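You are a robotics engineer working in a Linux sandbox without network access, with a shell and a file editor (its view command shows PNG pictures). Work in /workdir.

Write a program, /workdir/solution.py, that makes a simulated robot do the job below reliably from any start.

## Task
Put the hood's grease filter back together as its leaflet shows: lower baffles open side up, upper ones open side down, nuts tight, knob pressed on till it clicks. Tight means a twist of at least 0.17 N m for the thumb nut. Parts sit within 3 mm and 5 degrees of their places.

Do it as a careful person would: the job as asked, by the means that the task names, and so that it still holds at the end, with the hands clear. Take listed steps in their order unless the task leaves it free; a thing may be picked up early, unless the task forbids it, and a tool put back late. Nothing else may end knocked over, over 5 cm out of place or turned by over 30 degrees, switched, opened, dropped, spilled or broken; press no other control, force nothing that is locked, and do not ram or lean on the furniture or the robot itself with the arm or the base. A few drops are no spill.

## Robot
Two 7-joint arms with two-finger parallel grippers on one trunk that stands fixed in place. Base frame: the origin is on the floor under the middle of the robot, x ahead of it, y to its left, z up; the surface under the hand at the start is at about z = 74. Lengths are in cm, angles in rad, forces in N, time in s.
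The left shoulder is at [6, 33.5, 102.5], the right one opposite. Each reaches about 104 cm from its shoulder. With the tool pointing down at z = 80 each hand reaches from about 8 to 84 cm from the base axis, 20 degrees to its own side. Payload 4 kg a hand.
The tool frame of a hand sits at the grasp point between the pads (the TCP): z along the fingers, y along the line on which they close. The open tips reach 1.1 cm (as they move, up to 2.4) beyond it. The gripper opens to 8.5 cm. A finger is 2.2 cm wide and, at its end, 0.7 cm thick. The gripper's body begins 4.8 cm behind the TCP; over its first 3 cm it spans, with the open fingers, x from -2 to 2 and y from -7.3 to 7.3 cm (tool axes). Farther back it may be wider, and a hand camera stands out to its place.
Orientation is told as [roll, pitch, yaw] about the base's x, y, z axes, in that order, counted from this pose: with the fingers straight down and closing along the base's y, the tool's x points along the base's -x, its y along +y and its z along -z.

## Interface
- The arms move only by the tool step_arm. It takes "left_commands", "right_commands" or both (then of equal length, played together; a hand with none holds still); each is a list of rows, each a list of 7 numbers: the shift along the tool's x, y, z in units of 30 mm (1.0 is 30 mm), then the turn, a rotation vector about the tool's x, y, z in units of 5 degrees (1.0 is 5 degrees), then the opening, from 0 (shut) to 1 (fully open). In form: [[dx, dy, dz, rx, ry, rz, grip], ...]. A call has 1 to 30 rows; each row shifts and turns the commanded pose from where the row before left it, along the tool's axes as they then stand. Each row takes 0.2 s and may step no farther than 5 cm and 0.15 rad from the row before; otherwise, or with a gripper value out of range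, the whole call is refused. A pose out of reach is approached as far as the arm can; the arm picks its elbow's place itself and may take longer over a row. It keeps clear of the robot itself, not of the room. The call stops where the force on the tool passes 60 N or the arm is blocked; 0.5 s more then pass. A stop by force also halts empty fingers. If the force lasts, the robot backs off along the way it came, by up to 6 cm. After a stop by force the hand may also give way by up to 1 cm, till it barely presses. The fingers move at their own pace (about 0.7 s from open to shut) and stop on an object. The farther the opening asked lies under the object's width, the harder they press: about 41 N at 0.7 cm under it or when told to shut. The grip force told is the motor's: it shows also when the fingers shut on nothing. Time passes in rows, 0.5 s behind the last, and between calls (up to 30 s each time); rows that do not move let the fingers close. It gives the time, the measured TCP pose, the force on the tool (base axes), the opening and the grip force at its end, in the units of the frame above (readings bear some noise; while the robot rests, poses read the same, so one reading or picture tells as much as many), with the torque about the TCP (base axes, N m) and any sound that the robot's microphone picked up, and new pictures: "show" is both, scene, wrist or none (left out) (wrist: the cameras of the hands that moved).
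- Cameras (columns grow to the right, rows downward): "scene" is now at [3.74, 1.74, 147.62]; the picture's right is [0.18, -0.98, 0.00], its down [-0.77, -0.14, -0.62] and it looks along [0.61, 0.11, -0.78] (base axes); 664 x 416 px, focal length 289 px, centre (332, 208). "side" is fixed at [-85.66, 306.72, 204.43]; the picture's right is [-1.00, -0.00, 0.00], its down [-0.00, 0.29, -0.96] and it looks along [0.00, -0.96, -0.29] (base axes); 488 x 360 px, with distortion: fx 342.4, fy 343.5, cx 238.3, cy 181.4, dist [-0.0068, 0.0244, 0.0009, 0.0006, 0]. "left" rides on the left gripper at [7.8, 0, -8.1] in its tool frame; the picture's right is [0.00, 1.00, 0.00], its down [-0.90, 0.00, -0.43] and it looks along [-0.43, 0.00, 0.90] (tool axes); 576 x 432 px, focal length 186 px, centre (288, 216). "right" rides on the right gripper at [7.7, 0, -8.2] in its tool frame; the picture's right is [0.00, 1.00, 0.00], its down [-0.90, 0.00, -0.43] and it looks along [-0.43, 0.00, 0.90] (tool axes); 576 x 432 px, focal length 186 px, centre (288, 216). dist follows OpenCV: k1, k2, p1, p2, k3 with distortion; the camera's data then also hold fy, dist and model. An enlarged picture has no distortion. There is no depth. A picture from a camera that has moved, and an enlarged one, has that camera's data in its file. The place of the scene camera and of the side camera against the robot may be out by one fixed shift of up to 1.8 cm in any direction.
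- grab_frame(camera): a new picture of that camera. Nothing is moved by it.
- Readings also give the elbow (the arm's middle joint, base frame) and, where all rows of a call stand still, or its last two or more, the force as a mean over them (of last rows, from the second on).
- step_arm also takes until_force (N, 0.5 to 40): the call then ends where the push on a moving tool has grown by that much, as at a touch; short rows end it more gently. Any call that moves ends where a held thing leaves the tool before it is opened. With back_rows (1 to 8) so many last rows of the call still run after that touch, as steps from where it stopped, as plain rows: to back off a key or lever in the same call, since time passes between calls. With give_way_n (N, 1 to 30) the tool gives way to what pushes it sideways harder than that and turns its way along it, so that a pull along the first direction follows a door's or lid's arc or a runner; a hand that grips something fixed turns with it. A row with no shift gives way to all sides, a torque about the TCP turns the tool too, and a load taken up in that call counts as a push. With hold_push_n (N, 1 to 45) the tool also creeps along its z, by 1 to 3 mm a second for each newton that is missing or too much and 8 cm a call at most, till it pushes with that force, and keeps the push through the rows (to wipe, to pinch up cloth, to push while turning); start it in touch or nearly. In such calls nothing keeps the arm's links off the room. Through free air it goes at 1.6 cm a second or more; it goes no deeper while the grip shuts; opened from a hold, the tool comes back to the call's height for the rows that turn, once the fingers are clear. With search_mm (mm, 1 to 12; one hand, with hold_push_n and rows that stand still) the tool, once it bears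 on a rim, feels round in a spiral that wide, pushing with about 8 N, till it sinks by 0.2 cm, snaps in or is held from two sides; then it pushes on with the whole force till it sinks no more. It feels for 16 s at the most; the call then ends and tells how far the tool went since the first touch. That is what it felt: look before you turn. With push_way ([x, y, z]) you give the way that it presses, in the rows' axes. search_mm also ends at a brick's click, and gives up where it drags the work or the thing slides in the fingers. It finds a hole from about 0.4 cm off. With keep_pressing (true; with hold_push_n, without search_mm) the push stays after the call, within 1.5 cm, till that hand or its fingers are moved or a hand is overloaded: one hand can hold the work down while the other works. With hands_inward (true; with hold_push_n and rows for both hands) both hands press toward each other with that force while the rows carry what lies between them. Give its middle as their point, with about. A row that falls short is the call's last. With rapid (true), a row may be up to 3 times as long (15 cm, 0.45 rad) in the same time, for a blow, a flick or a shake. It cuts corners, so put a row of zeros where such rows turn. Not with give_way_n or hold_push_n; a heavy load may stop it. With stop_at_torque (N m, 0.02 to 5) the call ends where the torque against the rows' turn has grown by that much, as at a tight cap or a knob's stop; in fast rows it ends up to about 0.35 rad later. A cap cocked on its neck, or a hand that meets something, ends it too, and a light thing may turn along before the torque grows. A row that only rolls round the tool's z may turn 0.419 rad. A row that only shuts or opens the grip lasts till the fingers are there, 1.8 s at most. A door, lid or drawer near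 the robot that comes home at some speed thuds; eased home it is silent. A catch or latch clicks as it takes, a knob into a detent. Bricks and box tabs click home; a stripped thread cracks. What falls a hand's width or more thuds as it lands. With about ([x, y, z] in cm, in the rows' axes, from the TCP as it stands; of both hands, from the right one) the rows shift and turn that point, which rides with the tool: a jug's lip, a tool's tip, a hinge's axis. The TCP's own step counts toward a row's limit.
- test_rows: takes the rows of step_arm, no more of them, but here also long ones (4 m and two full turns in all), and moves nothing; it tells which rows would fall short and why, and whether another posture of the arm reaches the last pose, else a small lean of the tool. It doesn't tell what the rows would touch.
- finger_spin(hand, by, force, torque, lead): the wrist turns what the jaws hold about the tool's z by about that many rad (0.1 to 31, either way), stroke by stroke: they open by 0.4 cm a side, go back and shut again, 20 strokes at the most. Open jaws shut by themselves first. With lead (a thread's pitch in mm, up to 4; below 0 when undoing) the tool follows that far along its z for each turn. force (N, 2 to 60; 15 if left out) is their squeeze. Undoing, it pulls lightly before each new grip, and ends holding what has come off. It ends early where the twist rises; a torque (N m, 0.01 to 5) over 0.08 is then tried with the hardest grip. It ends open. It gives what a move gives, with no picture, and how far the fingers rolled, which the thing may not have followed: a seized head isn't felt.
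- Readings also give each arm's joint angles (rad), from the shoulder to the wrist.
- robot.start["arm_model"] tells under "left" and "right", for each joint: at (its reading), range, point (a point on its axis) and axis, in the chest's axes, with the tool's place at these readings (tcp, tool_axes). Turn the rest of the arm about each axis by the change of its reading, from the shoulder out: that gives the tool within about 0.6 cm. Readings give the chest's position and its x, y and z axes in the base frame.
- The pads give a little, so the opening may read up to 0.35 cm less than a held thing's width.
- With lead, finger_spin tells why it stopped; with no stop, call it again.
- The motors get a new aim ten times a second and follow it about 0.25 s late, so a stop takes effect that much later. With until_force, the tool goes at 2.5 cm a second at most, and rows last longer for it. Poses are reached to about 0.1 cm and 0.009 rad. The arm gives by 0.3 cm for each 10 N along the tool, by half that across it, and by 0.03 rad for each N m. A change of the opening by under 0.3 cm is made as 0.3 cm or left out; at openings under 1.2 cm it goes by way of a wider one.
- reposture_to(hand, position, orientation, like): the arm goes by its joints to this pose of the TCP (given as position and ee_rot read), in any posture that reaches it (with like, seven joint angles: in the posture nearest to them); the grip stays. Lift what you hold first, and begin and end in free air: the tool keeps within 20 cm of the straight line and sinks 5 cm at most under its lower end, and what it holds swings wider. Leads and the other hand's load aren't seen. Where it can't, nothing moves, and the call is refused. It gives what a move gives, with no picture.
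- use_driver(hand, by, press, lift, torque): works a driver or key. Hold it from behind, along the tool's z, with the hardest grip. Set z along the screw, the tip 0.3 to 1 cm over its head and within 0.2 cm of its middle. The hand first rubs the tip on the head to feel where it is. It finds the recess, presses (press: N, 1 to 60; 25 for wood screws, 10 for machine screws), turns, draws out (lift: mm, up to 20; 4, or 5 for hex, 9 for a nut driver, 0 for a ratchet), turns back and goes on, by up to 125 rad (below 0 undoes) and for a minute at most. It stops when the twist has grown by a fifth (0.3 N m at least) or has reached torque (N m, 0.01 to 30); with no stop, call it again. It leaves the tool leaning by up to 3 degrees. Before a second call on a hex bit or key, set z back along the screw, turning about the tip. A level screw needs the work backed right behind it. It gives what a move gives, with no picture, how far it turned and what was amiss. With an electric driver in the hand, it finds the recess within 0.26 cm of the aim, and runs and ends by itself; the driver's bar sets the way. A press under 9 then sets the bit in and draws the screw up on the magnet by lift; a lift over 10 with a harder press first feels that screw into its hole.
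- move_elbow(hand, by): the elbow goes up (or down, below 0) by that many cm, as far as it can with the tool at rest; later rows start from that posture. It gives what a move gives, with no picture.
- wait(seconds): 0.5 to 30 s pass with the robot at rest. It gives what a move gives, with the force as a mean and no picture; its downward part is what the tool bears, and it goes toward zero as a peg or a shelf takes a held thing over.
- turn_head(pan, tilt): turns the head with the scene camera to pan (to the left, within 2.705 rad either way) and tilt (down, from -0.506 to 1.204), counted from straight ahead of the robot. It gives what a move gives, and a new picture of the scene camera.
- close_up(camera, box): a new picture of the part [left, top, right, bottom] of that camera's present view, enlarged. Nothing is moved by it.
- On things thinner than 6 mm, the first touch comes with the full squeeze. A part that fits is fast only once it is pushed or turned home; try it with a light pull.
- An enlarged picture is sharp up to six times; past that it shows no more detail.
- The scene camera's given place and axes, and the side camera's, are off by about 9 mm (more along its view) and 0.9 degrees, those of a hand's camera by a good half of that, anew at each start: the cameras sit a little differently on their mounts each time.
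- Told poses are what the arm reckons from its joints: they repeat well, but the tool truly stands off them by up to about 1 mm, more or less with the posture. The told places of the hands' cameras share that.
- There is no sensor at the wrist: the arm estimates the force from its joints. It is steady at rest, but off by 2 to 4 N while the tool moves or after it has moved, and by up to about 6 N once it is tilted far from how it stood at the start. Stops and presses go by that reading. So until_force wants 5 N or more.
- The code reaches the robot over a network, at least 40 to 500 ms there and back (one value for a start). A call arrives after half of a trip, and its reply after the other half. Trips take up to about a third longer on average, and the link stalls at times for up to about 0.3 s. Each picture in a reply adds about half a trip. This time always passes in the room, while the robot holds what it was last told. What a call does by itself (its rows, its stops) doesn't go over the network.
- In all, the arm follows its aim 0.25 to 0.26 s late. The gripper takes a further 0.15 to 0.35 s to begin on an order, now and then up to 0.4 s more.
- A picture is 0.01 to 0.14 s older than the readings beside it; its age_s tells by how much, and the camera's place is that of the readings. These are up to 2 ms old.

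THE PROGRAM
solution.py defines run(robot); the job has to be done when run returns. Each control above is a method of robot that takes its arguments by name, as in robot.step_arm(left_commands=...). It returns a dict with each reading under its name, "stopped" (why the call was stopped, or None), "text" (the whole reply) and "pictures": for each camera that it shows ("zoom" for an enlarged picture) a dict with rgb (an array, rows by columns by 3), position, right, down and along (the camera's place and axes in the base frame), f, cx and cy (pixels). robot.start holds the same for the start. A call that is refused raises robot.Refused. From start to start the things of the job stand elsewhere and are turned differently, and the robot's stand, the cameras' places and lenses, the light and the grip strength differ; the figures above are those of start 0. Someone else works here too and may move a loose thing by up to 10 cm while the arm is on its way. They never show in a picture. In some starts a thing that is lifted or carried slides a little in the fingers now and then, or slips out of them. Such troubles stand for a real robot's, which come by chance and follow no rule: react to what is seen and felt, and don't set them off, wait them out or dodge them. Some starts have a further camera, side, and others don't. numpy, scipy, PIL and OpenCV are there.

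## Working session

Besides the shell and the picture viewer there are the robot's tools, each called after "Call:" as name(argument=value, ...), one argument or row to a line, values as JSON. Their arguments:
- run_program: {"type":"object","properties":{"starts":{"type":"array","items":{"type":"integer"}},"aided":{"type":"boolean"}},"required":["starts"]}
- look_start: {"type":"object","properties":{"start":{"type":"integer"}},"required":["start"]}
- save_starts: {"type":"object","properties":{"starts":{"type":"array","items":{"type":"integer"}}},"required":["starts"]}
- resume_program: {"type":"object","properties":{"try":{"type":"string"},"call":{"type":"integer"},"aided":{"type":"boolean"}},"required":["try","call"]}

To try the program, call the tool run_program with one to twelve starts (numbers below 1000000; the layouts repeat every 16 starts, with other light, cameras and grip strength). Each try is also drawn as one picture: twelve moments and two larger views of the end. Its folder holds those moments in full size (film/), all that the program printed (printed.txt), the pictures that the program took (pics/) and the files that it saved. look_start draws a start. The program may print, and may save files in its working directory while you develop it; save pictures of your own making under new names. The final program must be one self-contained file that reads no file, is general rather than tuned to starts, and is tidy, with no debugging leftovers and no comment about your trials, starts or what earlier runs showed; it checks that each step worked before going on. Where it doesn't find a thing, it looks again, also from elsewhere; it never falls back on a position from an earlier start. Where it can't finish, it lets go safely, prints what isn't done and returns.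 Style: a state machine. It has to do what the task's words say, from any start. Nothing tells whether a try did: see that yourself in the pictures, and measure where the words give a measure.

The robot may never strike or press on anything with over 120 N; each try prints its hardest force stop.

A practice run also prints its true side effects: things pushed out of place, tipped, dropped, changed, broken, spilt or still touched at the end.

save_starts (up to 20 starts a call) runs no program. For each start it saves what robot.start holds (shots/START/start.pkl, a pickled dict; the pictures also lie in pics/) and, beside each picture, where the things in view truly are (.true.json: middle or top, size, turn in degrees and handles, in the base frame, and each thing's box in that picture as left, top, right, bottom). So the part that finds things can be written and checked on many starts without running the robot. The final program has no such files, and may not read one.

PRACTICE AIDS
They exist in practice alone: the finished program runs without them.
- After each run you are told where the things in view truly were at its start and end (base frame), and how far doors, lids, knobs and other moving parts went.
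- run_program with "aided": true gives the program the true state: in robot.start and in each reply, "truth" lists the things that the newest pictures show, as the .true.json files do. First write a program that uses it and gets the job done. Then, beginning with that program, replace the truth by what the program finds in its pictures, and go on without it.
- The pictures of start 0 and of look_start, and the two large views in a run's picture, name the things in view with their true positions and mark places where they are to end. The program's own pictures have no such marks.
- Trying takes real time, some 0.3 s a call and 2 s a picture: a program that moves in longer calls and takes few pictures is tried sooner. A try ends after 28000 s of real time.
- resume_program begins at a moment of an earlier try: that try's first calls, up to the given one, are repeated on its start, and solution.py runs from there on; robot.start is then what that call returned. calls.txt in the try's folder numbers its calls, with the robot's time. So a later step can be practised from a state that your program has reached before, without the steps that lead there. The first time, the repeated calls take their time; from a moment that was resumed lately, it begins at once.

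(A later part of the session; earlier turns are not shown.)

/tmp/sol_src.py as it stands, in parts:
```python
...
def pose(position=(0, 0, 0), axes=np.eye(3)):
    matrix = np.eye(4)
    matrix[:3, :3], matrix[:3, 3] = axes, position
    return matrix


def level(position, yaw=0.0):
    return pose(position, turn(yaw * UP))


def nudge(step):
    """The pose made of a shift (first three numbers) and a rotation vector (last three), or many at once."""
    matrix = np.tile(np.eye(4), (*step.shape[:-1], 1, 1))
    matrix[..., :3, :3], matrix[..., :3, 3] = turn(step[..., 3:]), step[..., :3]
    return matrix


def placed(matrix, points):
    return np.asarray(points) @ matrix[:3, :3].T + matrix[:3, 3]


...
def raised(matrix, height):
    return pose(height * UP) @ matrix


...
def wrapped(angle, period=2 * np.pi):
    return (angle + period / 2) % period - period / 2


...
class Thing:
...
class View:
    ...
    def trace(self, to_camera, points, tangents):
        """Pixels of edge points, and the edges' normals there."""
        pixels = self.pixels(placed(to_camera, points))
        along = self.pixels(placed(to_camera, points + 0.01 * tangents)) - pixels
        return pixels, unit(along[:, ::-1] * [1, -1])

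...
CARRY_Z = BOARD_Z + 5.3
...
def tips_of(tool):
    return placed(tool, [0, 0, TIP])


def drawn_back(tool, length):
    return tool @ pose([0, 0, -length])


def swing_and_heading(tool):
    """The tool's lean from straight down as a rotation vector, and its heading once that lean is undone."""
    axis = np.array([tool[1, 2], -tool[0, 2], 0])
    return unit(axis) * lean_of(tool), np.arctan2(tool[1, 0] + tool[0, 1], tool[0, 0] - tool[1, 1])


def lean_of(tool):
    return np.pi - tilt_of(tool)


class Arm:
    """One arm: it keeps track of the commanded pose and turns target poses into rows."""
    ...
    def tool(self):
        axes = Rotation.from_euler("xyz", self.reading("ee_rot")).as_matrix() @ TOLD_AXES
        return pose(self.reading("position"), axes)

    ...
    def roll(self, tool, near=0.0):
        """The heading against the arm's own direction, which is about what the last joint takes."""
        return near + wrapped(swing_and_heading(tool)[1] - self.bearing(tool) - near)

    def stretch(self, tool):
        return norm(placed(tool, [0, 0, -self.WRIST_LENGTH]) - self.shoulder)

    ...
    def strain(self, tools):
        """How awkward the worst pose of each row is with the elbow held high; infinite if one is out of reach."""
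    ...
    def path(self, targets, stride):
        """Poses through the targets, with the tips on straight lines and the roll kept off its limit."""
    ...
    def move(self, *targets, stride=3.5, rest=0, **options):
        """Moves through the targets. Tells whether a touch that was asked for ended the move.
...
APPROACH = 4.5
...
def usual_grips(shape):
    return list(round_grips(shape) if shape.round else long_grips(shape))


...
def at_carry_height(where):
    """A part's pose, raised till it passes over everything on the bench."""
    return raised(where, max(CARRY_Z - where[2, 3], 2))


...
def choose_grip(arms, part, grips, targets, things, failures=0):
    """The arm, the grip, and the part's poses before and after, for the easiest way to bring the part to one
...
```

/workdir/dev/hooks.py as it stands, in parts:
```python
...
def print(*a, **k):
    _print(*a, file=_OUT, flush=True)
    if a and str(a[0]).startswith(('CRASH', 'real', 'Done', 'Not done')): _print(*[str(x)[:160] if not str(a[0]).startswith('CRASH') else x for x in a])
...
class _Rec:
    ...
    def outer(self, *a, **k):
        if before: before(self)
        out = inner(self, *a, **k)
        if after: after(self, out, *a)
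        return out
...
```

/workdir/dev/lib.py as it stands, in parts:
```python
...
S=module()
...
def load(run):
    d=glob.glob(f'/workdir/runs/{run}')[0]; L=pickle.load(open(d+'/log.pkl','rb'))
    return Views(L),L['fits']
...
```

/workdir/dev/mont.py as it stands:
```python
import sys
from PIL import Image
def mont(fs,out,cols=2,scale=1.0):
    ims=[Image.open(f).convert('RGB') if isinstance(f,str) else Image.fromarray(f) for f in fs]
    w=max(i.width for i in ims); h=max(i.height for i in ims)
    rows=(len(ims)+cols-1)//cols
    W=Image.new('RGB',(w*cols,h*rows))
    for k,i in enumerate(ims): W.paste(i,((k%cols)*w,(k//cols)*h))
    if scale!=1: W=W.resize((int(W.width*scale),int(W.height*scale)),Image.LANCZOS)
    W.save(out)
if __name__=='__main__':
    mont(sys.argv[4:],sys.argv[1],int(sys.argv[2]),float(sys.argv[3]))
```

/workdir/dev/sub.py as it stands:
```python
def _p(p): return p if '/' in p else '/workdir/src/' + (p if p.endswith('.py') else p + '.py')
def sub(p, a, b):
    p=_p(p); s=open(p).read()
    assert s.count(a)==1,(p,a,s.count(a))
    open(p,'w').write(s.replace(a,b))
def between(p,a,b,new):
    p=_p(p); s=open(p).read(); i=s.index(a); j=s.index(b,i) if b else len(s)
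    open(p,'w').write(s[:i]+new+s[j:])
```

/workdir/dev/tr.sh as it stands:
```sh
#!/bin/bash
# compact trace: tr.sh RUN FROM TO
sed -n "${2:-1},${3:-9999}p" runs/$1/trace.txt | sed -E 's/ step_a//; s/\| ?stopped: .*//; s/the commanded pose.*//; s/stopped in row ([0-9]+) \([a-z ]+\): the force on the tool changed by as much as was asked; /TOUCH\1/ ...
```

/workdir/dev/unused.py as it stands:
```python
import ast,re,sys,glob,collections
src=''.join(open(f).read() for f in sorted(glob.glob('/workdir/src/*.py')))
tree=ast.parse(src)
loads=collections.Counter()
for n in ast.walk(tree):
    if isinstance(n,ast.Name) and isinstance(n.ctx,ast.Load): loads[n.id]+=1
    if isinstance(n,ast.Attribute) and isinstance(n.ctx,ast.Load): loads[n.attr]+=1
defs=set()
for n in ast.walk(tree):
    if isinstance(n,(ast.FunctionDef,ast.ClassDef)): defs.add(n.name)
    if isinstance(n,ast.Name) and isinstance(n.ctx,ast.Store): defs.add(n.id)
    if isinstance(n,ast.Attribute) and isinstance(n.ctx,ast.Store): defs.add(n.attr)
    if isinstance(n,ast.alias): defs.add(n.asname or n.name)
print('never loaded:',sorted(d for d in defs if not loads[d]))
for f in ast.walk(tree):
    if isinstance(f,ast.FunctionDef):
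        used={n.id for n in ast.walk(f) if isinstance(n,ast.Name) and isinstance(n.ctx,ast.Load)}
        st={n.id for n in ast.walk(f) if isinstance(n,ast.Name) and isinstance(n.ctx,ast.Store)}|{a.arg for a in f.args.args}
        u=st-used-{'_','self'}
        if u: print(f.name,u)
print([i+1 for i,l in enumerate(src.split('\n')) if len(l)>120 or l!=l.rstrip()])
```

View /workdir/pics/a.png

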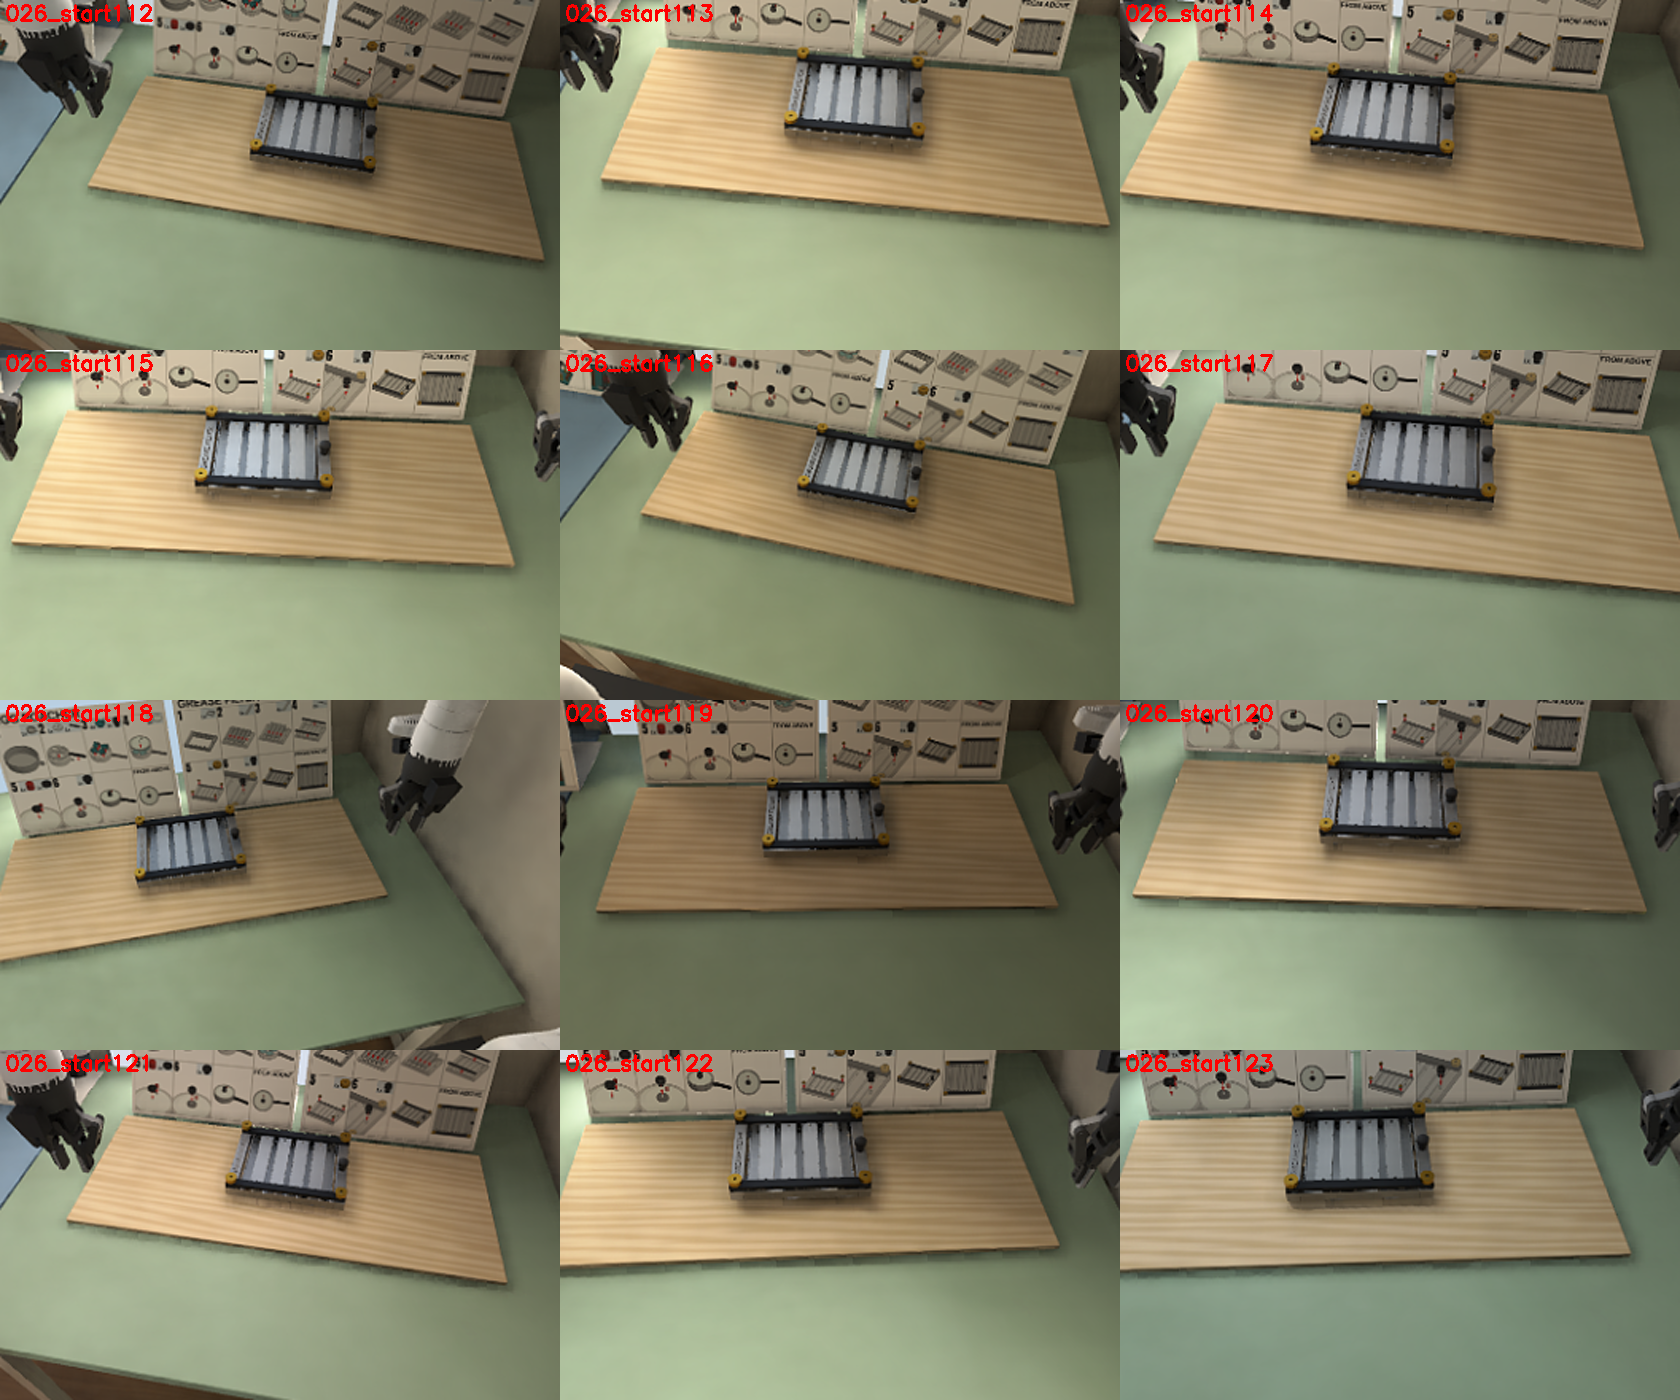

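```bash
cd /workdir; W=150 dev/tr.sh 026_start117 632 694 | grep -vE "^  \[.* (r|l) n=.*w=(8.53|5.0)" | cut -c1-150 | head -50; echo ======; W=150 dev/tr.sh 026_start121 590 640 | cut -c1-150 | head -48
```

```text
    fit#170 v130 BAR q=0.64 at [53.011,30.481,75.128,0.003,0.003,-1.576] d=[0.054,-0.089,-0.072,0,0.004,0]
state judge
state pick_up
grip clamp bar left 0 1.78 0.0 [69.2  1.9 77.4] 0.0
  [466] t=786.0 l n=7  p=[53.06,29.07,82.27] r=[0.003,0.202,-1.572] F=[-0.8,-0.2,1.7] w=3.08 
    fit#171 v132 BAR q=0.81 at [52.983,30.505,75.052,0.003,-0.003,1.566] d=[0.023,0.027,-0.076,0,0,0]
  [468] t=787.9 l n=3  p=[53.09,29.68,79.56] r=[0.003,0.202,-1.572] F=[-1.4,-0.9,2.0] w=3.08 
  [469] t=789.0 l n=2  p=[52.98,29.58,79.66] r=[0.003,0.202,-1.572] F=[0.5,-0.5,0.5] w=3.08 
  [470] t=790.6 l n=4 {'uf': 9} p=[52.96,30.01,77.84] r=[0.001,0.204,-1.576] F=[-1.5,-0.4,1.7] w=3.08 
  [471] t=792.1 l n=1  p=[52.93,30.03,77.84] r=[0.002,0.204,-1.579] F=[-1.4,-1.5,1.4] w=1.81 g=40.6 
  [472] t=793.8 l n=5  p=[53.02,29.94,83.43] r=[0.002,0.202,-1.581] F=[-2.1,-0.6,-1.8] w=1.81 g=41.4 
  [473] t=796.0 l n=7  p=[56.74,23.52,83.34] r=[-0.073,0.078,-2.309] F=[-1.2,0.1,-0.9] w=1.81 g=41.1 
  [474] t=798.1 l n=7  p=[60.55,17.13,83.28] r=[-0.016,0,-3.04] F=[-0.8,0.1,0] w=1.81 g=40.8 
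  [475] t=800.5 l n=8  p=[64.87,9.72,83.28] r=[0.07,0.065,2.41] F=[-2.2,0.5,0.6] w=1.81 g=41.4 
  [476] t=803.3 l n=10  p=[69.2,2.3,83.34] r=[-0.003,0.201,1.573] F=[-0.3,-0.1,-0.3] w=1.81 g=40.3 
state insert
    fit#172 v133 BAR q=0.91 at [69.192,1.826,80.498,0.001,-0.003,-1.567] d=[-0.005,-0.018,-0.052,0,0,0.001]
    fit#173 v134 FRAME q=0.28 at [60.343,2.433,75.221,0,0,0.006] d=[-0.035,0.527,0.021,0,0,0.008]
Trouble: the frame is not where it was
state recover
  [479] t=805.6 l n=2  p=[69.19,2.3,83.31] r=[-0.003,0.199,1.573] F=[-0.3,-0.1,-0.3] w=1.81 g=40.4 
  [480] t=806.8 l n=2  p=[69.16,2.32,85.31] r=[-0.003,0.201,1.573] F=[0.2,-1.7,-1.8] w=1.81 g=40.8 
  [481] t=809.0 l n=7  p=[65.43,8.73,84.91] r=[0.072,0.08,2.305] F=[0.2,-1.8,0.1] w=1.81 g=40.7 
  [482] t=811.1 l n=7  p=[61.64,15.24,84.49] r=[0.01,0,3.025] F=[-0.5,-1.5,-0.3] w=1.81 g=40.8 
  [483] t=813.5 l n=8  p=[57.39,22.61,83.93] r=[-0.073,0.065,-2.423] F=[-0.4,-0.7,-0.3] w=1.81 g=40.7 
  [484] t=816.2 l n=10  p=[53.16,30.02,83.44] r=[-0.009,0.203,-1.588] F=[-0.7,-0.6,-0.3] w=1.81 g=41.3 
  [485] t=821.5 l n=23 {'uf': 7} p=[53.07,30.06,77.86] r=[-0.007,0.203,-1.586] F=[-0.6,-1.2,3.0] w=1.81 g=40.8 
  [486] t=823.2 l n=1  p=[53.05,30.04,77.76] r=[-0.009,0.203,-1.586] F=[-0.7,-1.6,2.3] w=2.32 
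  [487] t=824.7 l n=4  p=[53.05,29.1,82.2] r=[-0.009,0.203,-1.586] F=[-0.7,-0.4,0.7] w=2.32 
  [488] t=826.0 l n=2  p=[53.06,29.19,85.87] r=[-0.007,0.203,-1.586] F=[-1.3,-0.3,0.8] w=2.32 
  [489] t=827.1 l n=2  p=[53.03,29.6,85.9] r=[0,0.002,-1.587] F=[0.4,-1.4,1.7] w=2.32 
  [490] t=829.0 l n=6  p=[49.72,33.05,93.07] r=[0.005,0.002,-2.302] F=[-0.2,-1.8,0.3] w=2.32 
  [491] t=831.1 l n=7  p=[45.99,36.99,101.36] r=[0.004,0.007,-3.14] F=[0.2,-1.3,0.3] w=2.32 
state survey
  [492] t=835.9 l n=15  p=[50.62,1.84,101.03] r=[0.005,0.25,-3.135] F=[-0.6,0,1.7] w=8.51 
    fit#174 v135 FRAME q=0.49 at [60.158,3.196,75.186,0,0,-0.114] d=[-0.222,1.289,0,0,0,-0.112]
    fit#175 v135 FRAME q=0.82 at [59.72,-1.015,75.188,0,0,-0.113] d=[-3.651,-2.922,0,0,0,-0.111]
  [494] t=840.5 l n=14  p=[63.0,30.82,103.41] r=[0.003,0.249,-3.138] F=[-1.1,-2.2,0.5] w=8.51 
  [496] t=843.6 l n=10  p=[43.52,24.57,103.49] r=[0.002,0.052,-3.136] F=[-0.1,-0.2,0.1] w=8.51 
  [498] t=845.5 l n=4  p=[43.29,24.57,108.01] r=[0.004,0.052,-3.136] F=[-0.4,-1.8,-0.3] w=8.51 
  [499] t=846.4 l n=1  p=[43.28,24.57,107.99] r=[0.002,0.052,-3.136] F=[-0.4,-1.7,-0.2] w=8.51 
  [500] t=847.4 l n=1  p=[46.39,23.82,108.03] r=[0,0,-3.14] F=[-1.7,-0.9,1.3] w=8.51 
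  [501] t=849.3 l n=5  p=[46.03,37.03,101.34] r=[0.002,0,-3.14] F=[-1.3,-1.6,0.7] w=8.51 
  [502] t=853.0 r n=11  p=[62.98,-25.01,103.59] r=[0.002,0.253,-3.137] F=[0.7,-0.7,1.2] w=8.47 
  [504] t=856.4 r n=11  p=[42.46,-19.04,103.63] r=[0.007,0.056,-3.138] F=[-0.7,-0.7,1.0] w=8.47 
    fit#176 v137 BAR q=0.88 at [53.121,30.561,75.163,-0.001,0,1.555] d=[-0.193,0.122,-0.037,0,0.001,0.019]
    fit#177 v139 BAR q=1.00 at [42.502,-19.334,73.966,0,0,-1.566] d=[0.325,-0.259,-0.034,-0.001,0,-0.03]
loose [('clamp b',[53.1,30.6,75.2]),('clamp b',[42.5,-19.3,74.0]),('thumb n',[51.0,-14.5,75.2]),('thumb n',[40.5,6.8,74.0]),('thumb n',[44.0,11.2,74.0
state choose
state examine
======
  [433] t=781.2 r n=4  p=[66.44,-29.71,88.56] r=[-0.028,0.098,-1.88] F=[-1.2,1.1,-0.9] w=3.08 
  [434] t=783.4 r n=7  p=[65.07,-27.6,87.56] r=[0.013,-0.003,-2.59] F=[0.1,1.0,0] w=3.08 
  [435] t=785.6 r n=7  p=[63.77,-25.44,86.47] r=[0.122,0.017,2.981] F=[-0.7,0.4,0.2] w=3.08 
  [436] t=787.9 r n=7  p=[62.39,-23.25,85.42] r=[0.152,0.178,2.288] F=[-0.9,-1.0,-0.2] w=3.08 
  [437] t=790.7 r n=10  p=[60.98,-21.16,82.37] r=[-0.002,0.353,1.569] F=[-0.5,-0.8,-1.4] w=3.08 
  [438] t=793.1 r move_e n=0 {'by': 15} p=[60.99,-21.16,82.38] r=[-0.002,0.353,1.569] F=[-0.4,1.1,-0.8] w=3.08 right hand out of reach,approached as f
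    fit#157 v124 BAR q=0.98 at [60.926,-23.529,75.294,0,0,-1.578] d=[-0.024,-0.012,0.101,0,0,0]
  [440] t=795.3 r n=3  p=[60.97,-22.06,79.91] r=[-0.002,0.353,1.569] F=[0.3,1.4,-0.9] w=3.08 
  [441] t=796.5 r n=2  p=[60.98,-22.07,79.84] r=[-0.002,0.352,1.561] F=[0.8,1.5,-0.2] w=3.08 
  [442] t=798.1 r n=3 {'uf': 9} p=[60.96,-22.77,78.14] r=[0,0.352,1.561] F=[-0.2,1.7,-1.1] w=3.08 
  [443] t=799.6 r n=1  p=[60.96,-22.72,78.15] r=[0,0.352,1.562] F=[-0.9,1.6,-1.6] w=1.8 g=27.6 
  [444] t=801.4 r n=5  p=[60.98,-22.74,83.38] r=[-0.002,0.351,1.561] F=[-0.5,2.2,-2.7] w=1.8 g=27.8 
  [445] t=803.9 r n=8  p=[63.4,-15.85,83.5] r=[0.122,0.125,2.332] F=[-1.0,0.8,-2.2] w=1.8 g=27.5 
  [446] t=806.3 r n=8  p=[65.78,-9.04,83.55] r=[0.01,-0.002,3.089] F=[0.4,-0.4,-2.2] w=1.8 g=27.5 
  [447] t=808.8 r n=8  p=[68.26,-2.15,83.52] r=[-0.117,0.103,-2.438] F=[0.7,-2.6,-1.8] w=1.8 g=27.8 
  [448] t=810.5 r n=4  p=[69.31,1.31,83.5] r=[-0.115,0.218,-2.056] F=[-2.4,-0.2,-0.4] w=1.8 g=28.0 
  [449] t=812.7 r n=7  p=[70.81,5.63,83.41] r=[-0.005,0.347,-1.576] F=[-0.6,1.6,-1.1] w=1.8 g=27.8 
state insert
    fit#158 v125 BAR q=0.67 at [70.81,5.997,80.44,-0.01,0.017,1.559] d=[-0.447,-0.013,-0.118,0,0.014,-0.009]
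    fit#159 v125 BAR q=0.98 at [70.747,6.45,80.229,-0.042,0.047,1.543] d=[0.006,0.05,-0.327,-0.002,0.054,-0.024]
    fit#160 v126 FRAME q=0.17 at [61.877,7.169,75.224,0,0,-0.011] d=[-0.091,0.681,0.024,0,0,-0.012]
Trouble: the frame is not where it was
state recover
  [452] t=815.7 r n=2  p=[70.81,5.63,83.4] r=[-0.005,0.347,-1.576] F=[-0.7,1.7,-1.1] w=1.8 g=28.0 
  [453] t=817.0 r n=2  p=[70.82,5.69,85.41] r=[-0.005,0.347,-1.576] F=[-1.4,1.0,-1.0] w=1.8 g=28.2 
  [454] t=819.4 r n=8  p=[68.45,-1.24,85.08] r=[-0.115,0.122,-2.333] F=[-1.0,0.4,-0.3] w=1.8 g=27.5 
  [455] t=822.0 r n=8  p=[66.1,-8.0,84.69] r=[0.017,0.003,-3.085] F=[-0.8,1.3,-0.8] w=1.8 g=27.6 
  [456] t=824.4 r n=8  p=[63.69,-14.81,84.25] r=[0.148,0.133,2.453] F=[-0.8,0.9,-2.3] w=1.8 g=28.1 
  [457] t=826.1 r n=4  p=[62.48,-18.28,83.81] r=[0.133,0.253,2.084] F=[0.9,0.7,-2.9] w=1.8 g=27.6 
  [458] t=828.4 r n=7  p=[60.99,-22.53,83.49] r=[-0.002,0.401,1.592] F=[-0.6,1.3,-2.9] w=1.8 g=27.7 
  [459] t=833.6 r n=22 {'uf': 7} p=[61.04,-22.5,78.17] r=[-0.006,0.401,1.59] F=[-1.4,1.2,2.0] w=1.8 g=28.2 
  [460] t=835.1 r n=1  p=[61.06,-22.5,77.96] r=[-0.006,0.401,1.59] F=[-0.3,1.1,0.4] w=2.23 
  [461] t=836.7 r n=4  p=[60.98,-20.74,82.13] r=[-0.006,0.401,1.59] F=[-0.1,0.9,-0.5] w=2.23 
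  [462] t=837.9 r n=2  p=[60.98,-20.73,85.71] r=[-0.006,0.401,1.59] F=[1.5,0.2,-0.3] w=2.23 
  [463] t=839.5 r n=4  p=[60.94,-21.65,85.9] r=[0,0,1.593] F=[1.0,-0.4,-0.2] w=2.23 
  [464] t=841.8 r n=6  p=[53.98,-28.74,93.09] r=[0.002,0,2.307] F=[-1.4,2.4,0.2] w=2.23 
  [465] t=843.2 r n=3  p=[50.53,-32.31,96.55] r=[-0.004,-0.002,2.665] F=[-1.0,1.1,-1.2] w=2.23 
  [466] t=844.8 r n=4  p=[45.9,-37.05,101.42] r=[0.002,-0.002,3.138] F=[-1.1,1.8,-0.4] w=2.23 
state survey
  [467] t=848.3 r n=8  p=[49.27,-13.66,101.2] r=[0,0.129,3.134] F=[0.7,1.4,-0.5] w=8.52 
  [468] t=850.9 r n=9  p=[52.16,6.42,101.13] r=[0,0.25,3.138] F=[1.0,2.0,0.5] w=8.52 
    fit#161 v127 FRAME q=0.29 at [60.958,6.943,75.224,0,0.001,0.051] d=[-1.01,0.457,0,0,0,0.049]
    fit#162 v127 FRAME q=0.39 at [60.08,8.083,75.225,0,0.001,0.194] d=[-4.887,1.598,0,0,0,0.193]
    fit#163 v127 FRAME q=0.66 at [58.663,12.886,75.227,0,0.001,0.254] d=[-0.298,6.402,0,0,0,0.253]
  [470] t=856.1 r n=14  p=[66.51,-22.45,103.45] r=[0,0.248,3.138] F=[-1.3,1.4,-1.0] w=8.52 
  [472] t=858.2 r n=4  p=[57.71,-19.86,103.52] r=[-0.002,0.166,3.137] F=[-1.4,0.6,-0.7] w=8.52 
  [473] t=860.5 r n=7  p=[46.04,-16.36,103.58] r=[0.004,0.045,3.138] F=[0.3,1.2,-0.6] w=8.52 
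  [475] t=862.7 r n=4  p=[45.84,-16.42,108.05] r=[0.002,0.045,3.138] F=[-1.0,1.7,0.6] w=8.52 
```

```bash
cd /workdir; W=150 dev/tr.sh 026_start121 640 870 | grep -E "FRAME|state (pick|draw|ins|set_d|surv)|Troub|grip|height|stray|loose" | cut -c1-170; echo; W=150 dev/tr.sh 026_start123 196 208 | cut -c1-150
```

```text
loose [('clamp b',[53.7,37.4,75.2]),('clamp b',[60.9,-23.6,75.2]),('thumb n',[46.2,12.2,74.0]),('thumb n',[46.2,1.5,74.0]),('thumb n',[47.8,-7.8,74.0]
state pick_up
grip clamp bar left 0 1.78 0.0 [43.2 38.9 74. ] 0.0
state set_down
state pick_up
grip thumb nut left 0.0 2.47 0.0 [41.4 12.8 74. ] 0.0
state set_down
state pick_up
grip thumb nut left 1.27 2.47 0.0 [41.  18.8 74. ] 0.0
state set_down
state pick_up
grip knob left 0.0 2.3 0.0 [40.8  6.4 74. ] 0.0
state set_down
state pick_up
grip thumb nut left 0.0 2.47 0.0 [40.3  1.  74. ] 0.0
state set_down
state pick_up
grip thumb nut right 0.0 2.47 0.0 [ 47.8 -11.7  74. ] 0.0
state set_down
state pick_up
grip clamp bar left 0 1.78 0.0 [67.2 15.1 77.4] 0.0
state insert
    fit#192 v160 FRAME q=0.25 at [58.372,12.309,75.245,0,0,0.249] d=[-0.427,-0.485,0.045,0,0,-0.005]
Trouble: the frame is not where it was
state survey
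    fit#193 v161 FRAME q=0.29 at [58.086,12.057,75.228,0,0.001,0.175] d=[-0.766,-0.657,0,0,0,-0.079]
    fit#194 v161 FRAME q=0.85 at [58.593,6.638,75.227,0,0.001,0.028] d=[-4.638,-6.029,0,0,0,-0.226]
loose [('clamp b',[43.3,39.0,74.0]),('clamp b',[60.9,-23.6,75.2]),('thumb n',[48.0,-10.8,74.0]),('thumb n',[40.5,1.5,74.0]),('thumb n',[41.2,18.2,74.0
state pick_up
grip clamp bar right 0 1.78 0.0 [67.4  6.9 77.4] 0.0

  [149] t=294.3 l n=12  p=[63.19,35.18,88.96] r=[-0.002,0.153,-3.142] F=[-0.7,1.2,0.5] w=5.0 
  [151] t=297.2 l n=7  p=[63.18,25.24,89.01] r=[0,0.153,-3.14] F=[-1.7,2.0,2.1] w=5.0 
    fit#55 v39 UPPER q=0.68 at [69.988,30.183,75.227,0,-0.002,0.003] d=[-0.049,-0.043,0.027,0,-0.002,0.001]
    fit#56 v39 LOWER q=0.92 at [70.039,30.187,75.225,-0.001,-0.001,0.003] d=[0.001,-0.039,0.025,-0.001,-0.001,0.002]
state judge
state pick_up
grip lower baffle left 0 3.0 0.0 [60.5 -2.7 75.7] 0.0
  [153] t=301.0 l n=7  p=[68.65,30.17,82.57] r=[0.004,0.199,-3.141] F=[-0.9,0.9,0.5] w=4.28 
    fit#57 v41 LOWER q=0.97 at [70.024,30.174,75.29,-0.002,-0.001,0.003] d=[-0.014,-0.014,0.065,-0.001,0.001,0]
  [155] t=303.3 l n=3  p=[69.15,30.22,79.95] r=[0.003,0.204,-3.14] F=[-0.1,0.5,1.1] w=4.28 
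  [156] t=304.9 l n=3 {'uf': 9} p=[69.54,30.18,78.22] r=[0.003,0.204,-3.14] F=[-1.1,2.2,1.1] w=4.28 
  [157] t=307.3 l n=1  p=[69.53,30.18,78.24] r=[0.003,0.204,-3.14] F=[-1.1,2.2,1.2] w=0.0 g=20.7 
Trouble: the fingers hold 0.0 cm,not 3.0 cm
```

```bash
cd /workdir; cat > dev/dips.py <<'EOF'
# lowest point of the held part at the ends of calls, from the traces
from lib import *
import re,ast
for d in sorted(glob.glob('/workdir/runs/'+sys.argv[1])):
    L=open(d+'/trace.txt').read().split('\n'); held=None; out=[]
    for i,l in enumerate(L):
        m=re.match(r'\s+fit#\d+ v\d+ (\w+) q=\S+ at (\[.*?\])',l)
        if m and m.group(1)!='FRAME': last=(m.group(1),S.nudge(np.array(ast.literal_eval(m.group(2)))))
        m=re.match(r'\s+\[\d+\] t=\S+ (\w) step_a n=(\d+) .*?p=(\[.*?\]) r=(\[.*?\]) F=.*? w=(\S+) g=(\S+)',l)
        if l.startswith('grip '): pending=True; held=None
        if m:
            T=S.pose(ast.literal_eval(m.group(3)),Rot.from_euler('xyz',ast.literal_eval(m.group(4))).as_matrix()@np.diag([-1.,1,-1]))
            if held is None and locals().get('pending') and float(m.group(6))>10 and float(m.group(5))>.05:
                held=[getattr(S,last[0]),S.inv(T)@last[1],last[0],T,99,i,0,0]; pending=False
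            elif held is not None:
                held[6]+=1
                if held[6]>1:
                    held[4]=min(held[4],S.placed(T@held[1],held[0].points)[:,2].min())
                held[7]=abs(S.wrapped(S.swing_and_heading(T)[1]-S.swing_and_heading(held[3])[1]))
        if held is not None and l.startswith(('state','Trouble')):
            if held[4]<80.0: out.append(f'{held[2]}@{held[5]} low {held[4]:.1f} turn {held[7]:.1f}'+(' TROUBLE' if any(x.startswith('Trouble') for x in L[i:i+5]) else ''))
            held=None
    print(d.split('/')[-1],'; '.join(out))
EOF
cd dev; python3 dips.py '019*'; python3 dips.py '025*'; python3 dips.py '026*'
```

```text
019_start0 
019_start10 NUT@270 low 79.5 turn 0.8
019_start11 BAR@466 low 79.5 turn 1.7
019_start13 
019_start15 NUT@645 low 79.5 turn 2.4
019_start2 BAR@127 low 78.0 turn 3.1; BAR@506 low 77.9 turn 3.1; NUT@607 low 80.0 turn 0.8
019_start3 
019_start4 
019_start6 
019_start7 BAR@135 low 77.6 turn 3.1; BAR@483 low 78.1 turn 3.1
019_start8 BAR@549 low 79.7 turn 1.7; NUT@724 low 79.5 turn 3.1
025_start17 BAR@130 low 77.9 turn 3.1; BAR@580 low 78.1 turn 2.1 TROUBLE
025_start19 BAR@140 low 78.0 turn 3.1; BAR@626 low 78.1 turn 2.1 TROUBLE; BAR@689 low 74.9 turn 1.9; NUT@880 low 79.3 turn 0.8
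025_start20 BAR@133 low 78.0 turn 3.1; BAR@610 low 78.0 turn 3.1
025_start24 BAR@108 low 77.9 turn 3.1; LOWER@347 low 80.0 turn 0.0; BAR@530 low 77.9 turn 3.1; BAR@584 low 79.7 turn 1.1 TROUBLE; NUT@828 low 79.5 turn 3.1
025_start25 BAR@133 low 78.0 turn 3.1; NUT@190 low 79.7 turn 0.8; LOWER@329 low 79.7 turn 1.7; LOWER@506 low 79.8 turn 1.6; UPPER@995 low 79.7 turn 0.1; BAR@1182 low 78.0 turn 1.9 TROUBLE
025_start28 BAR@152 low 77.9 turn 3.1; BAR@190 low 78.0 turn 3.1; BAR@583 low 78.1 turn 3.1; BAR@663 low 78.0 turn 1.4 TROUBLE; BAR@730 low 79.3 turn 2.0; BAR@771 low 77.9 turn 3.1
025_start31 BAR@100 low 78.0 turn 3.1; BAR@136 low 77.9 turn 3.1; UPPER@265 low 80.0 turn 1.6 TROUBLE; LOWER@653 low 79.9 turn 1.6; UPPER@691 low 79.9 turn 1.6; BAR@840 low 78.3 turn 1.2 TROUBLE; BAR@913 low 79.7 turn 0.5 TROUBLE; BAR@954 low 78.1 turn 3.1; BAR@995 low 79.7 turn 1.9 TROUBLE; NUT@1135 low 79.7 turn 2.4
025_start42 BAR@106 low 78.2 turn 3.1; BAR@137 low 77.9 turn 3.1; NUT@266 low 79.5 turn 0.8; LOWER@691 low 79.9 turn 1.6; LOWER@715 low 79.8 turn 1.6; LOWER@793 low 79.9 turn 1.6; BAR@1018 low 77.9 turn 3.1; BAR@1066 low 78.0 turn 3.1
026_start112 BAR@131 low 78.1 turn 3.1; BAR@697 low 78.0 turn 3.1; NUT@786 low 79.9 turn 0.8
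026_start113 BAR@137 low 78.1 turn 3.1; BAR@549 low 78.0 turn 3.1
026_start114 BAR@101 low 78.1 turn 3.1; BAR@508 low 78.1 turn 3.1; NUT@595 low 79.9 turn 1.6
026_start115 BAR@220 low 78.1 turn 3.1; BAR@608 low 78.1 turn 3.1
026_start116 BAR@128 low 78.1 turn 3.1; BAR@587 low 78.0 turn 3.1
026_start117 BAR@190 low 78.1 turn 3.1; BAR@642 low 77.9 turn 3.1 TROUBLE; BAR@762 low 77.9 turn 3.0
026_start118 BAR@158 low 78.0 turn 3.1; BAR@190 low 78.2 turn 3.1; BAR@553 low 78.0 turn 3.1; BAR@618 low 77.9 turn 3.1
026_start119 BAR@528 low 78.0 turn 3.1
026_start120 BAR@111 low 78.0 turn 3.1; LOWER@339 low 79.9 turn 0.0; BAR@516 low 78.0 turn 3.1; BAR@555 low 79.6 turn 1.7; NUT@732 low 79.5 turn 1.5
026_start121 BAR@108 low 78.0 turn 3.1; NUT@202 low 79.9 turn 0.8; BAR@599 low 76.1 turn 3.1 TROUBLE; BAR@807 low 78.6 turn 2.8 TROUBLE; BAR@914 low 78.2 turn 3.0
026_start122 BAR@111 low 78.0 turn 3.1; NUT@225 low 79.5 turn 0.7; LOWER@330 low 78.8 turn 0.0; LOWER@388 low 80.0 turn 1.3; BAR@703 low 78.1 turn 3.1
026_start123 BAR@97 low 78.0 turn 3.1; BAR@510 low 78.1 turn 3.1; BAR@548 low 79.6 turn 1.7
```

```bash
cd /workdir/dev; cat > ed8.py <<'EOF'
from sub import *
between('g_job', '''        """Lifts the held part and takes it over the target."""''', '''    def lower_onto''', '''        """Lifts the held part and takes it over the target. The part may tip while the hand turns, so its lowest
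        point sets the height."""
        arm = self.arm

        def aloft(tool):
            lowest = placed(tool @ inv(self.hold), self.part.shape.points)[:, 2].min()
            return raised(tool, max(CARRY_Z - lowest, 0))

        arm.move(aloft(raised(arm.aim, 2)), stride=1.2)
        arm.move(*map(aloft, arm.path([at_carry_height(target) @ self.hold], 2.5)), rest=2)

''')
between('f_grips', '''    for grip, arm in itertools.product(grips, arms):
        strains''', '''    known = {}''', '''    # Turning a part on its way sweeps its ends about, so that has a cost too.
    move_costs = [[cost + 0.17 * norm((target - start)[:3, :3]) for cost, target in targets] for start in starts]
    for grip, arm in itertools.product(grips, arms):
        picks, puts = np.split(arm.strain(places @ [grip.hold, drawn_back(grip.hold, APPROACH), grip.hold]),
                               [len(starts)])
        costs = grip.cost + np.add.outer(picks + failures * random.random(len(starts)), puts) + move_costs
        ways += [(costs[i, j], arm, grip, starts[i], targets[j][1]) for i, j in np.argwhere(costs < np.inf)]
''')
EOF
python3 ed8.py; python3 unused.py; cat > y3.py <<'EOF'
# replays the bar and baffle plans with the new costs, and checks the carry path
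from lib import *
import re,ast
start=pickle.load(open('/workdir/shots/0/start.pkl','rb')) if os.path.exists('/workdir/shots/0/start.pkl') else None
class R: pass
r=R(); r.start=start
arms=[S.Arm(r,n) for n in ('left','right')]
for shape,a,b in [(S.BAR,(56.2,16.5,75.2),(56,31.5,75.2)),(S.BAR,(56.2,-13.5,75.2),(56,-28.5,75.2)),(S.BAR,(53,30.5,75.2),(69.2,1.9,77.4)),(S.BAR,(61,-23.5,75.2),(70.8,6.5,77.4)),(S.BAR,(42.6,-19.4,74),(51.5,1.7,77.4)),(S.BAR,(55,35,75.2),(53,6.5,77.4)),(S.BAR,(56,-30,75.2),(51,-3.5,77.4)),(S.BAR,(56,-33,75.2),(70,-3.5,77.4))]:
    part=S.Thing(shape,S.level(a,np.pi/2)); T=[(0,S.level(b,np.pi/2+y)) for y in (0,np.pi)]
    arm,grip,p,t=S.choose_grip(arms,part,S.usual_grips(shape),T,[])
    h=[S.swing_and_heading(x@grip.hold)[1] for x in (p,t)]
    print(a,b,arm.name,round(S.lean_of(grip.hold),2),np.round(h,2),[round(float(arm.stretch(x@grip.hold)),1) for x in (p,t)])
EOF
python3 y3.py
```

```text
never loaded: ['_', '__init__', 'run']
[]
(56.2, 16.5, 75.2) (56, 31.5, 75.2) left 0.2 [1.57 1.57] [55.8, 51.1]
(56.2, -13.5, 75.2) (56, -28.5, 75.2) right 0.2 [1.57 1.57] [52.3, 50.4]
(53, 30.5, 75.2) (69.2, 1.9, 77.4) left 0.2 [ 1.57 -1.57] [48.3, 68.4]
(61, -23.5, 75.2) (70.8, 6.5, 77.4) right 0.35 [1.57 1.57] [55.2, 71.1]
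(42.6, -19.4, 74) (51.5, 1.7, 77.4) right 0.2 [1.57 1.57] [37.6, 54.3]
(55, 35, 75.2) (53, 6.5, 77.4) left 0.2 [ 1.57 -1.57] [49.6, 51.9]
(56, -30, 75.2) (51, -3.5, 77.4) right 0.2 [1.57 1.57] [50.4, 51.3]
(56, -33, 75.2) (70, -3.5, 77.4) right 0.2 [-1.57  1.57] [50.8, 68.6]
```

```bash
cd /workdir/dev; cat >> y3.py <<'EOF'
print()
rng=np.random.default_rng(0); worst=[]
for n in range(300):
    shape=[S.BAR,S.LOWER,S.UPPER][n%3]; fy=rng.uniform(-3.5,6.5); fx=rng.uniform(59,62.5)
    a=(rng.uniform(42,76),rng.choice([-1,1])*rng.uniform(18,42)+fy,75.2); yaw=rng.choice([0,np.pi/2,rng.uniform(0,3.14)])
    b,yb=((fx+rng.choice([-8.8,8.8]),fy,77.4),np.pi/2) if shape is S.BAR else ((fx,fy+rng.uniform(-8.4,8.4),76),0)
    part=S.Thing(shape,S.level(a,yaw)); T=[(0,S.level(b,yb+y)) for y in (0,np.pi)]
    way=S.choose_grip(arms,part,S.usual_grips(shape),T,[])
    if not way: continue
    arm,grip,p,t=way; hold=grip.hold
    aloft=lambda tool: S.raised(tool,max(S.CARRY_Z-S.placed(tool@S.inv(hold),shape.points)[:,2].min(),0))
    arm.aim=aloft(S.raised(p@hold,2)); arm.reply=dict(start); arm.reply[arm.name+'_joint angles']=[0]*6+[-arm.side*arm.roll(arm.aim)]
    w=[aloft(x) for x in arm.path([S.at_carry_height(t)@hold],2.5)]
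    w2=arm.path(w,3.5)
    worst.append((max(arm.stretch(x) for x in w2),max(arm.stretch(w2[0]),arm.stretch(w2[-1])),max(S.tips_of(x)[2] for x in w2)-S.tips_of(w2[-1])[2],len(w),len(w2),min(S.placed(x@S.inv(hold),shape.points)[:,2].min() for x in w2),max(S.placed(x@S.inv(hold),shape.points)[:,0].max() for x in w2[:])-max(S.placed(p,shape.points)[:,0].max(),S.placed(t,shape.points)[:,0].max()),max(S.placed(x@S.inv(hold),shape.points)[:,0].max() for x in w2),min(S.placed(x@S.inv(hold),shape.points)[:,1].min() for x in w2)-fy))
w=np.array(worst); print(len(w)); print(w[np.argsort(-w[:,0])[:6]]); print(w[np.argsort(-w[:,2])[:4]]); print('rows more',(w[:,4]-w[:,3]).max(),'low',w[:,5].min(),'xmax',w[:,7].max(),'ymin',w[:,8].min(), (w[:,2]>1.5).mean())
EOF
python3 y3.py | tail -14
```

```text
(56, -33, 75.2) (70, -3.5, 77.4) right 0.2 [-1.57  1.57] [50.8, 68.6]

300
[[ 72.488  72.488   0.     15.     15.     80.5     0.     71.062 -42.22 ]
 [ 71.828  71.828   0.     14.     14.     80.5     0.     72.101 -12.8  ]
 [ 71.814  71.814   0.749  16.     16.     80.5     0.631  72.184 -12.8  ]
 [ 71.515  71.515   2.534  30.     30.     80.5     3.807  74.51  -45.611]
 [ 71.244  71.244   0.749  18.     18.     80.5     0.     70.937 -12.8  ]
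 [ 71.117  71.117   0.148  10.     10.     80.5     0.     72.13  -12.8  ]]
[[ 66.106  66.106   4.423  33.     33.     80.5     4.146  73.917 -12.8  ]
 [ 69.486  69.486   4.355  33.     33.     80.5     2.641  78.869 -12.8  ]
 [ 52.846  52.846   3.285  35.     35.     80.5     8.292  63.576 -12.8  ]
 [ 63.604  63.604   2.939  33.     33.     80.5     0.288  72.166 -51.943]]
rows more 0.0 low 80.49999999998693 xmax 87.64478542110929 ymin -53.233346798941454 0.11333333333333333
```

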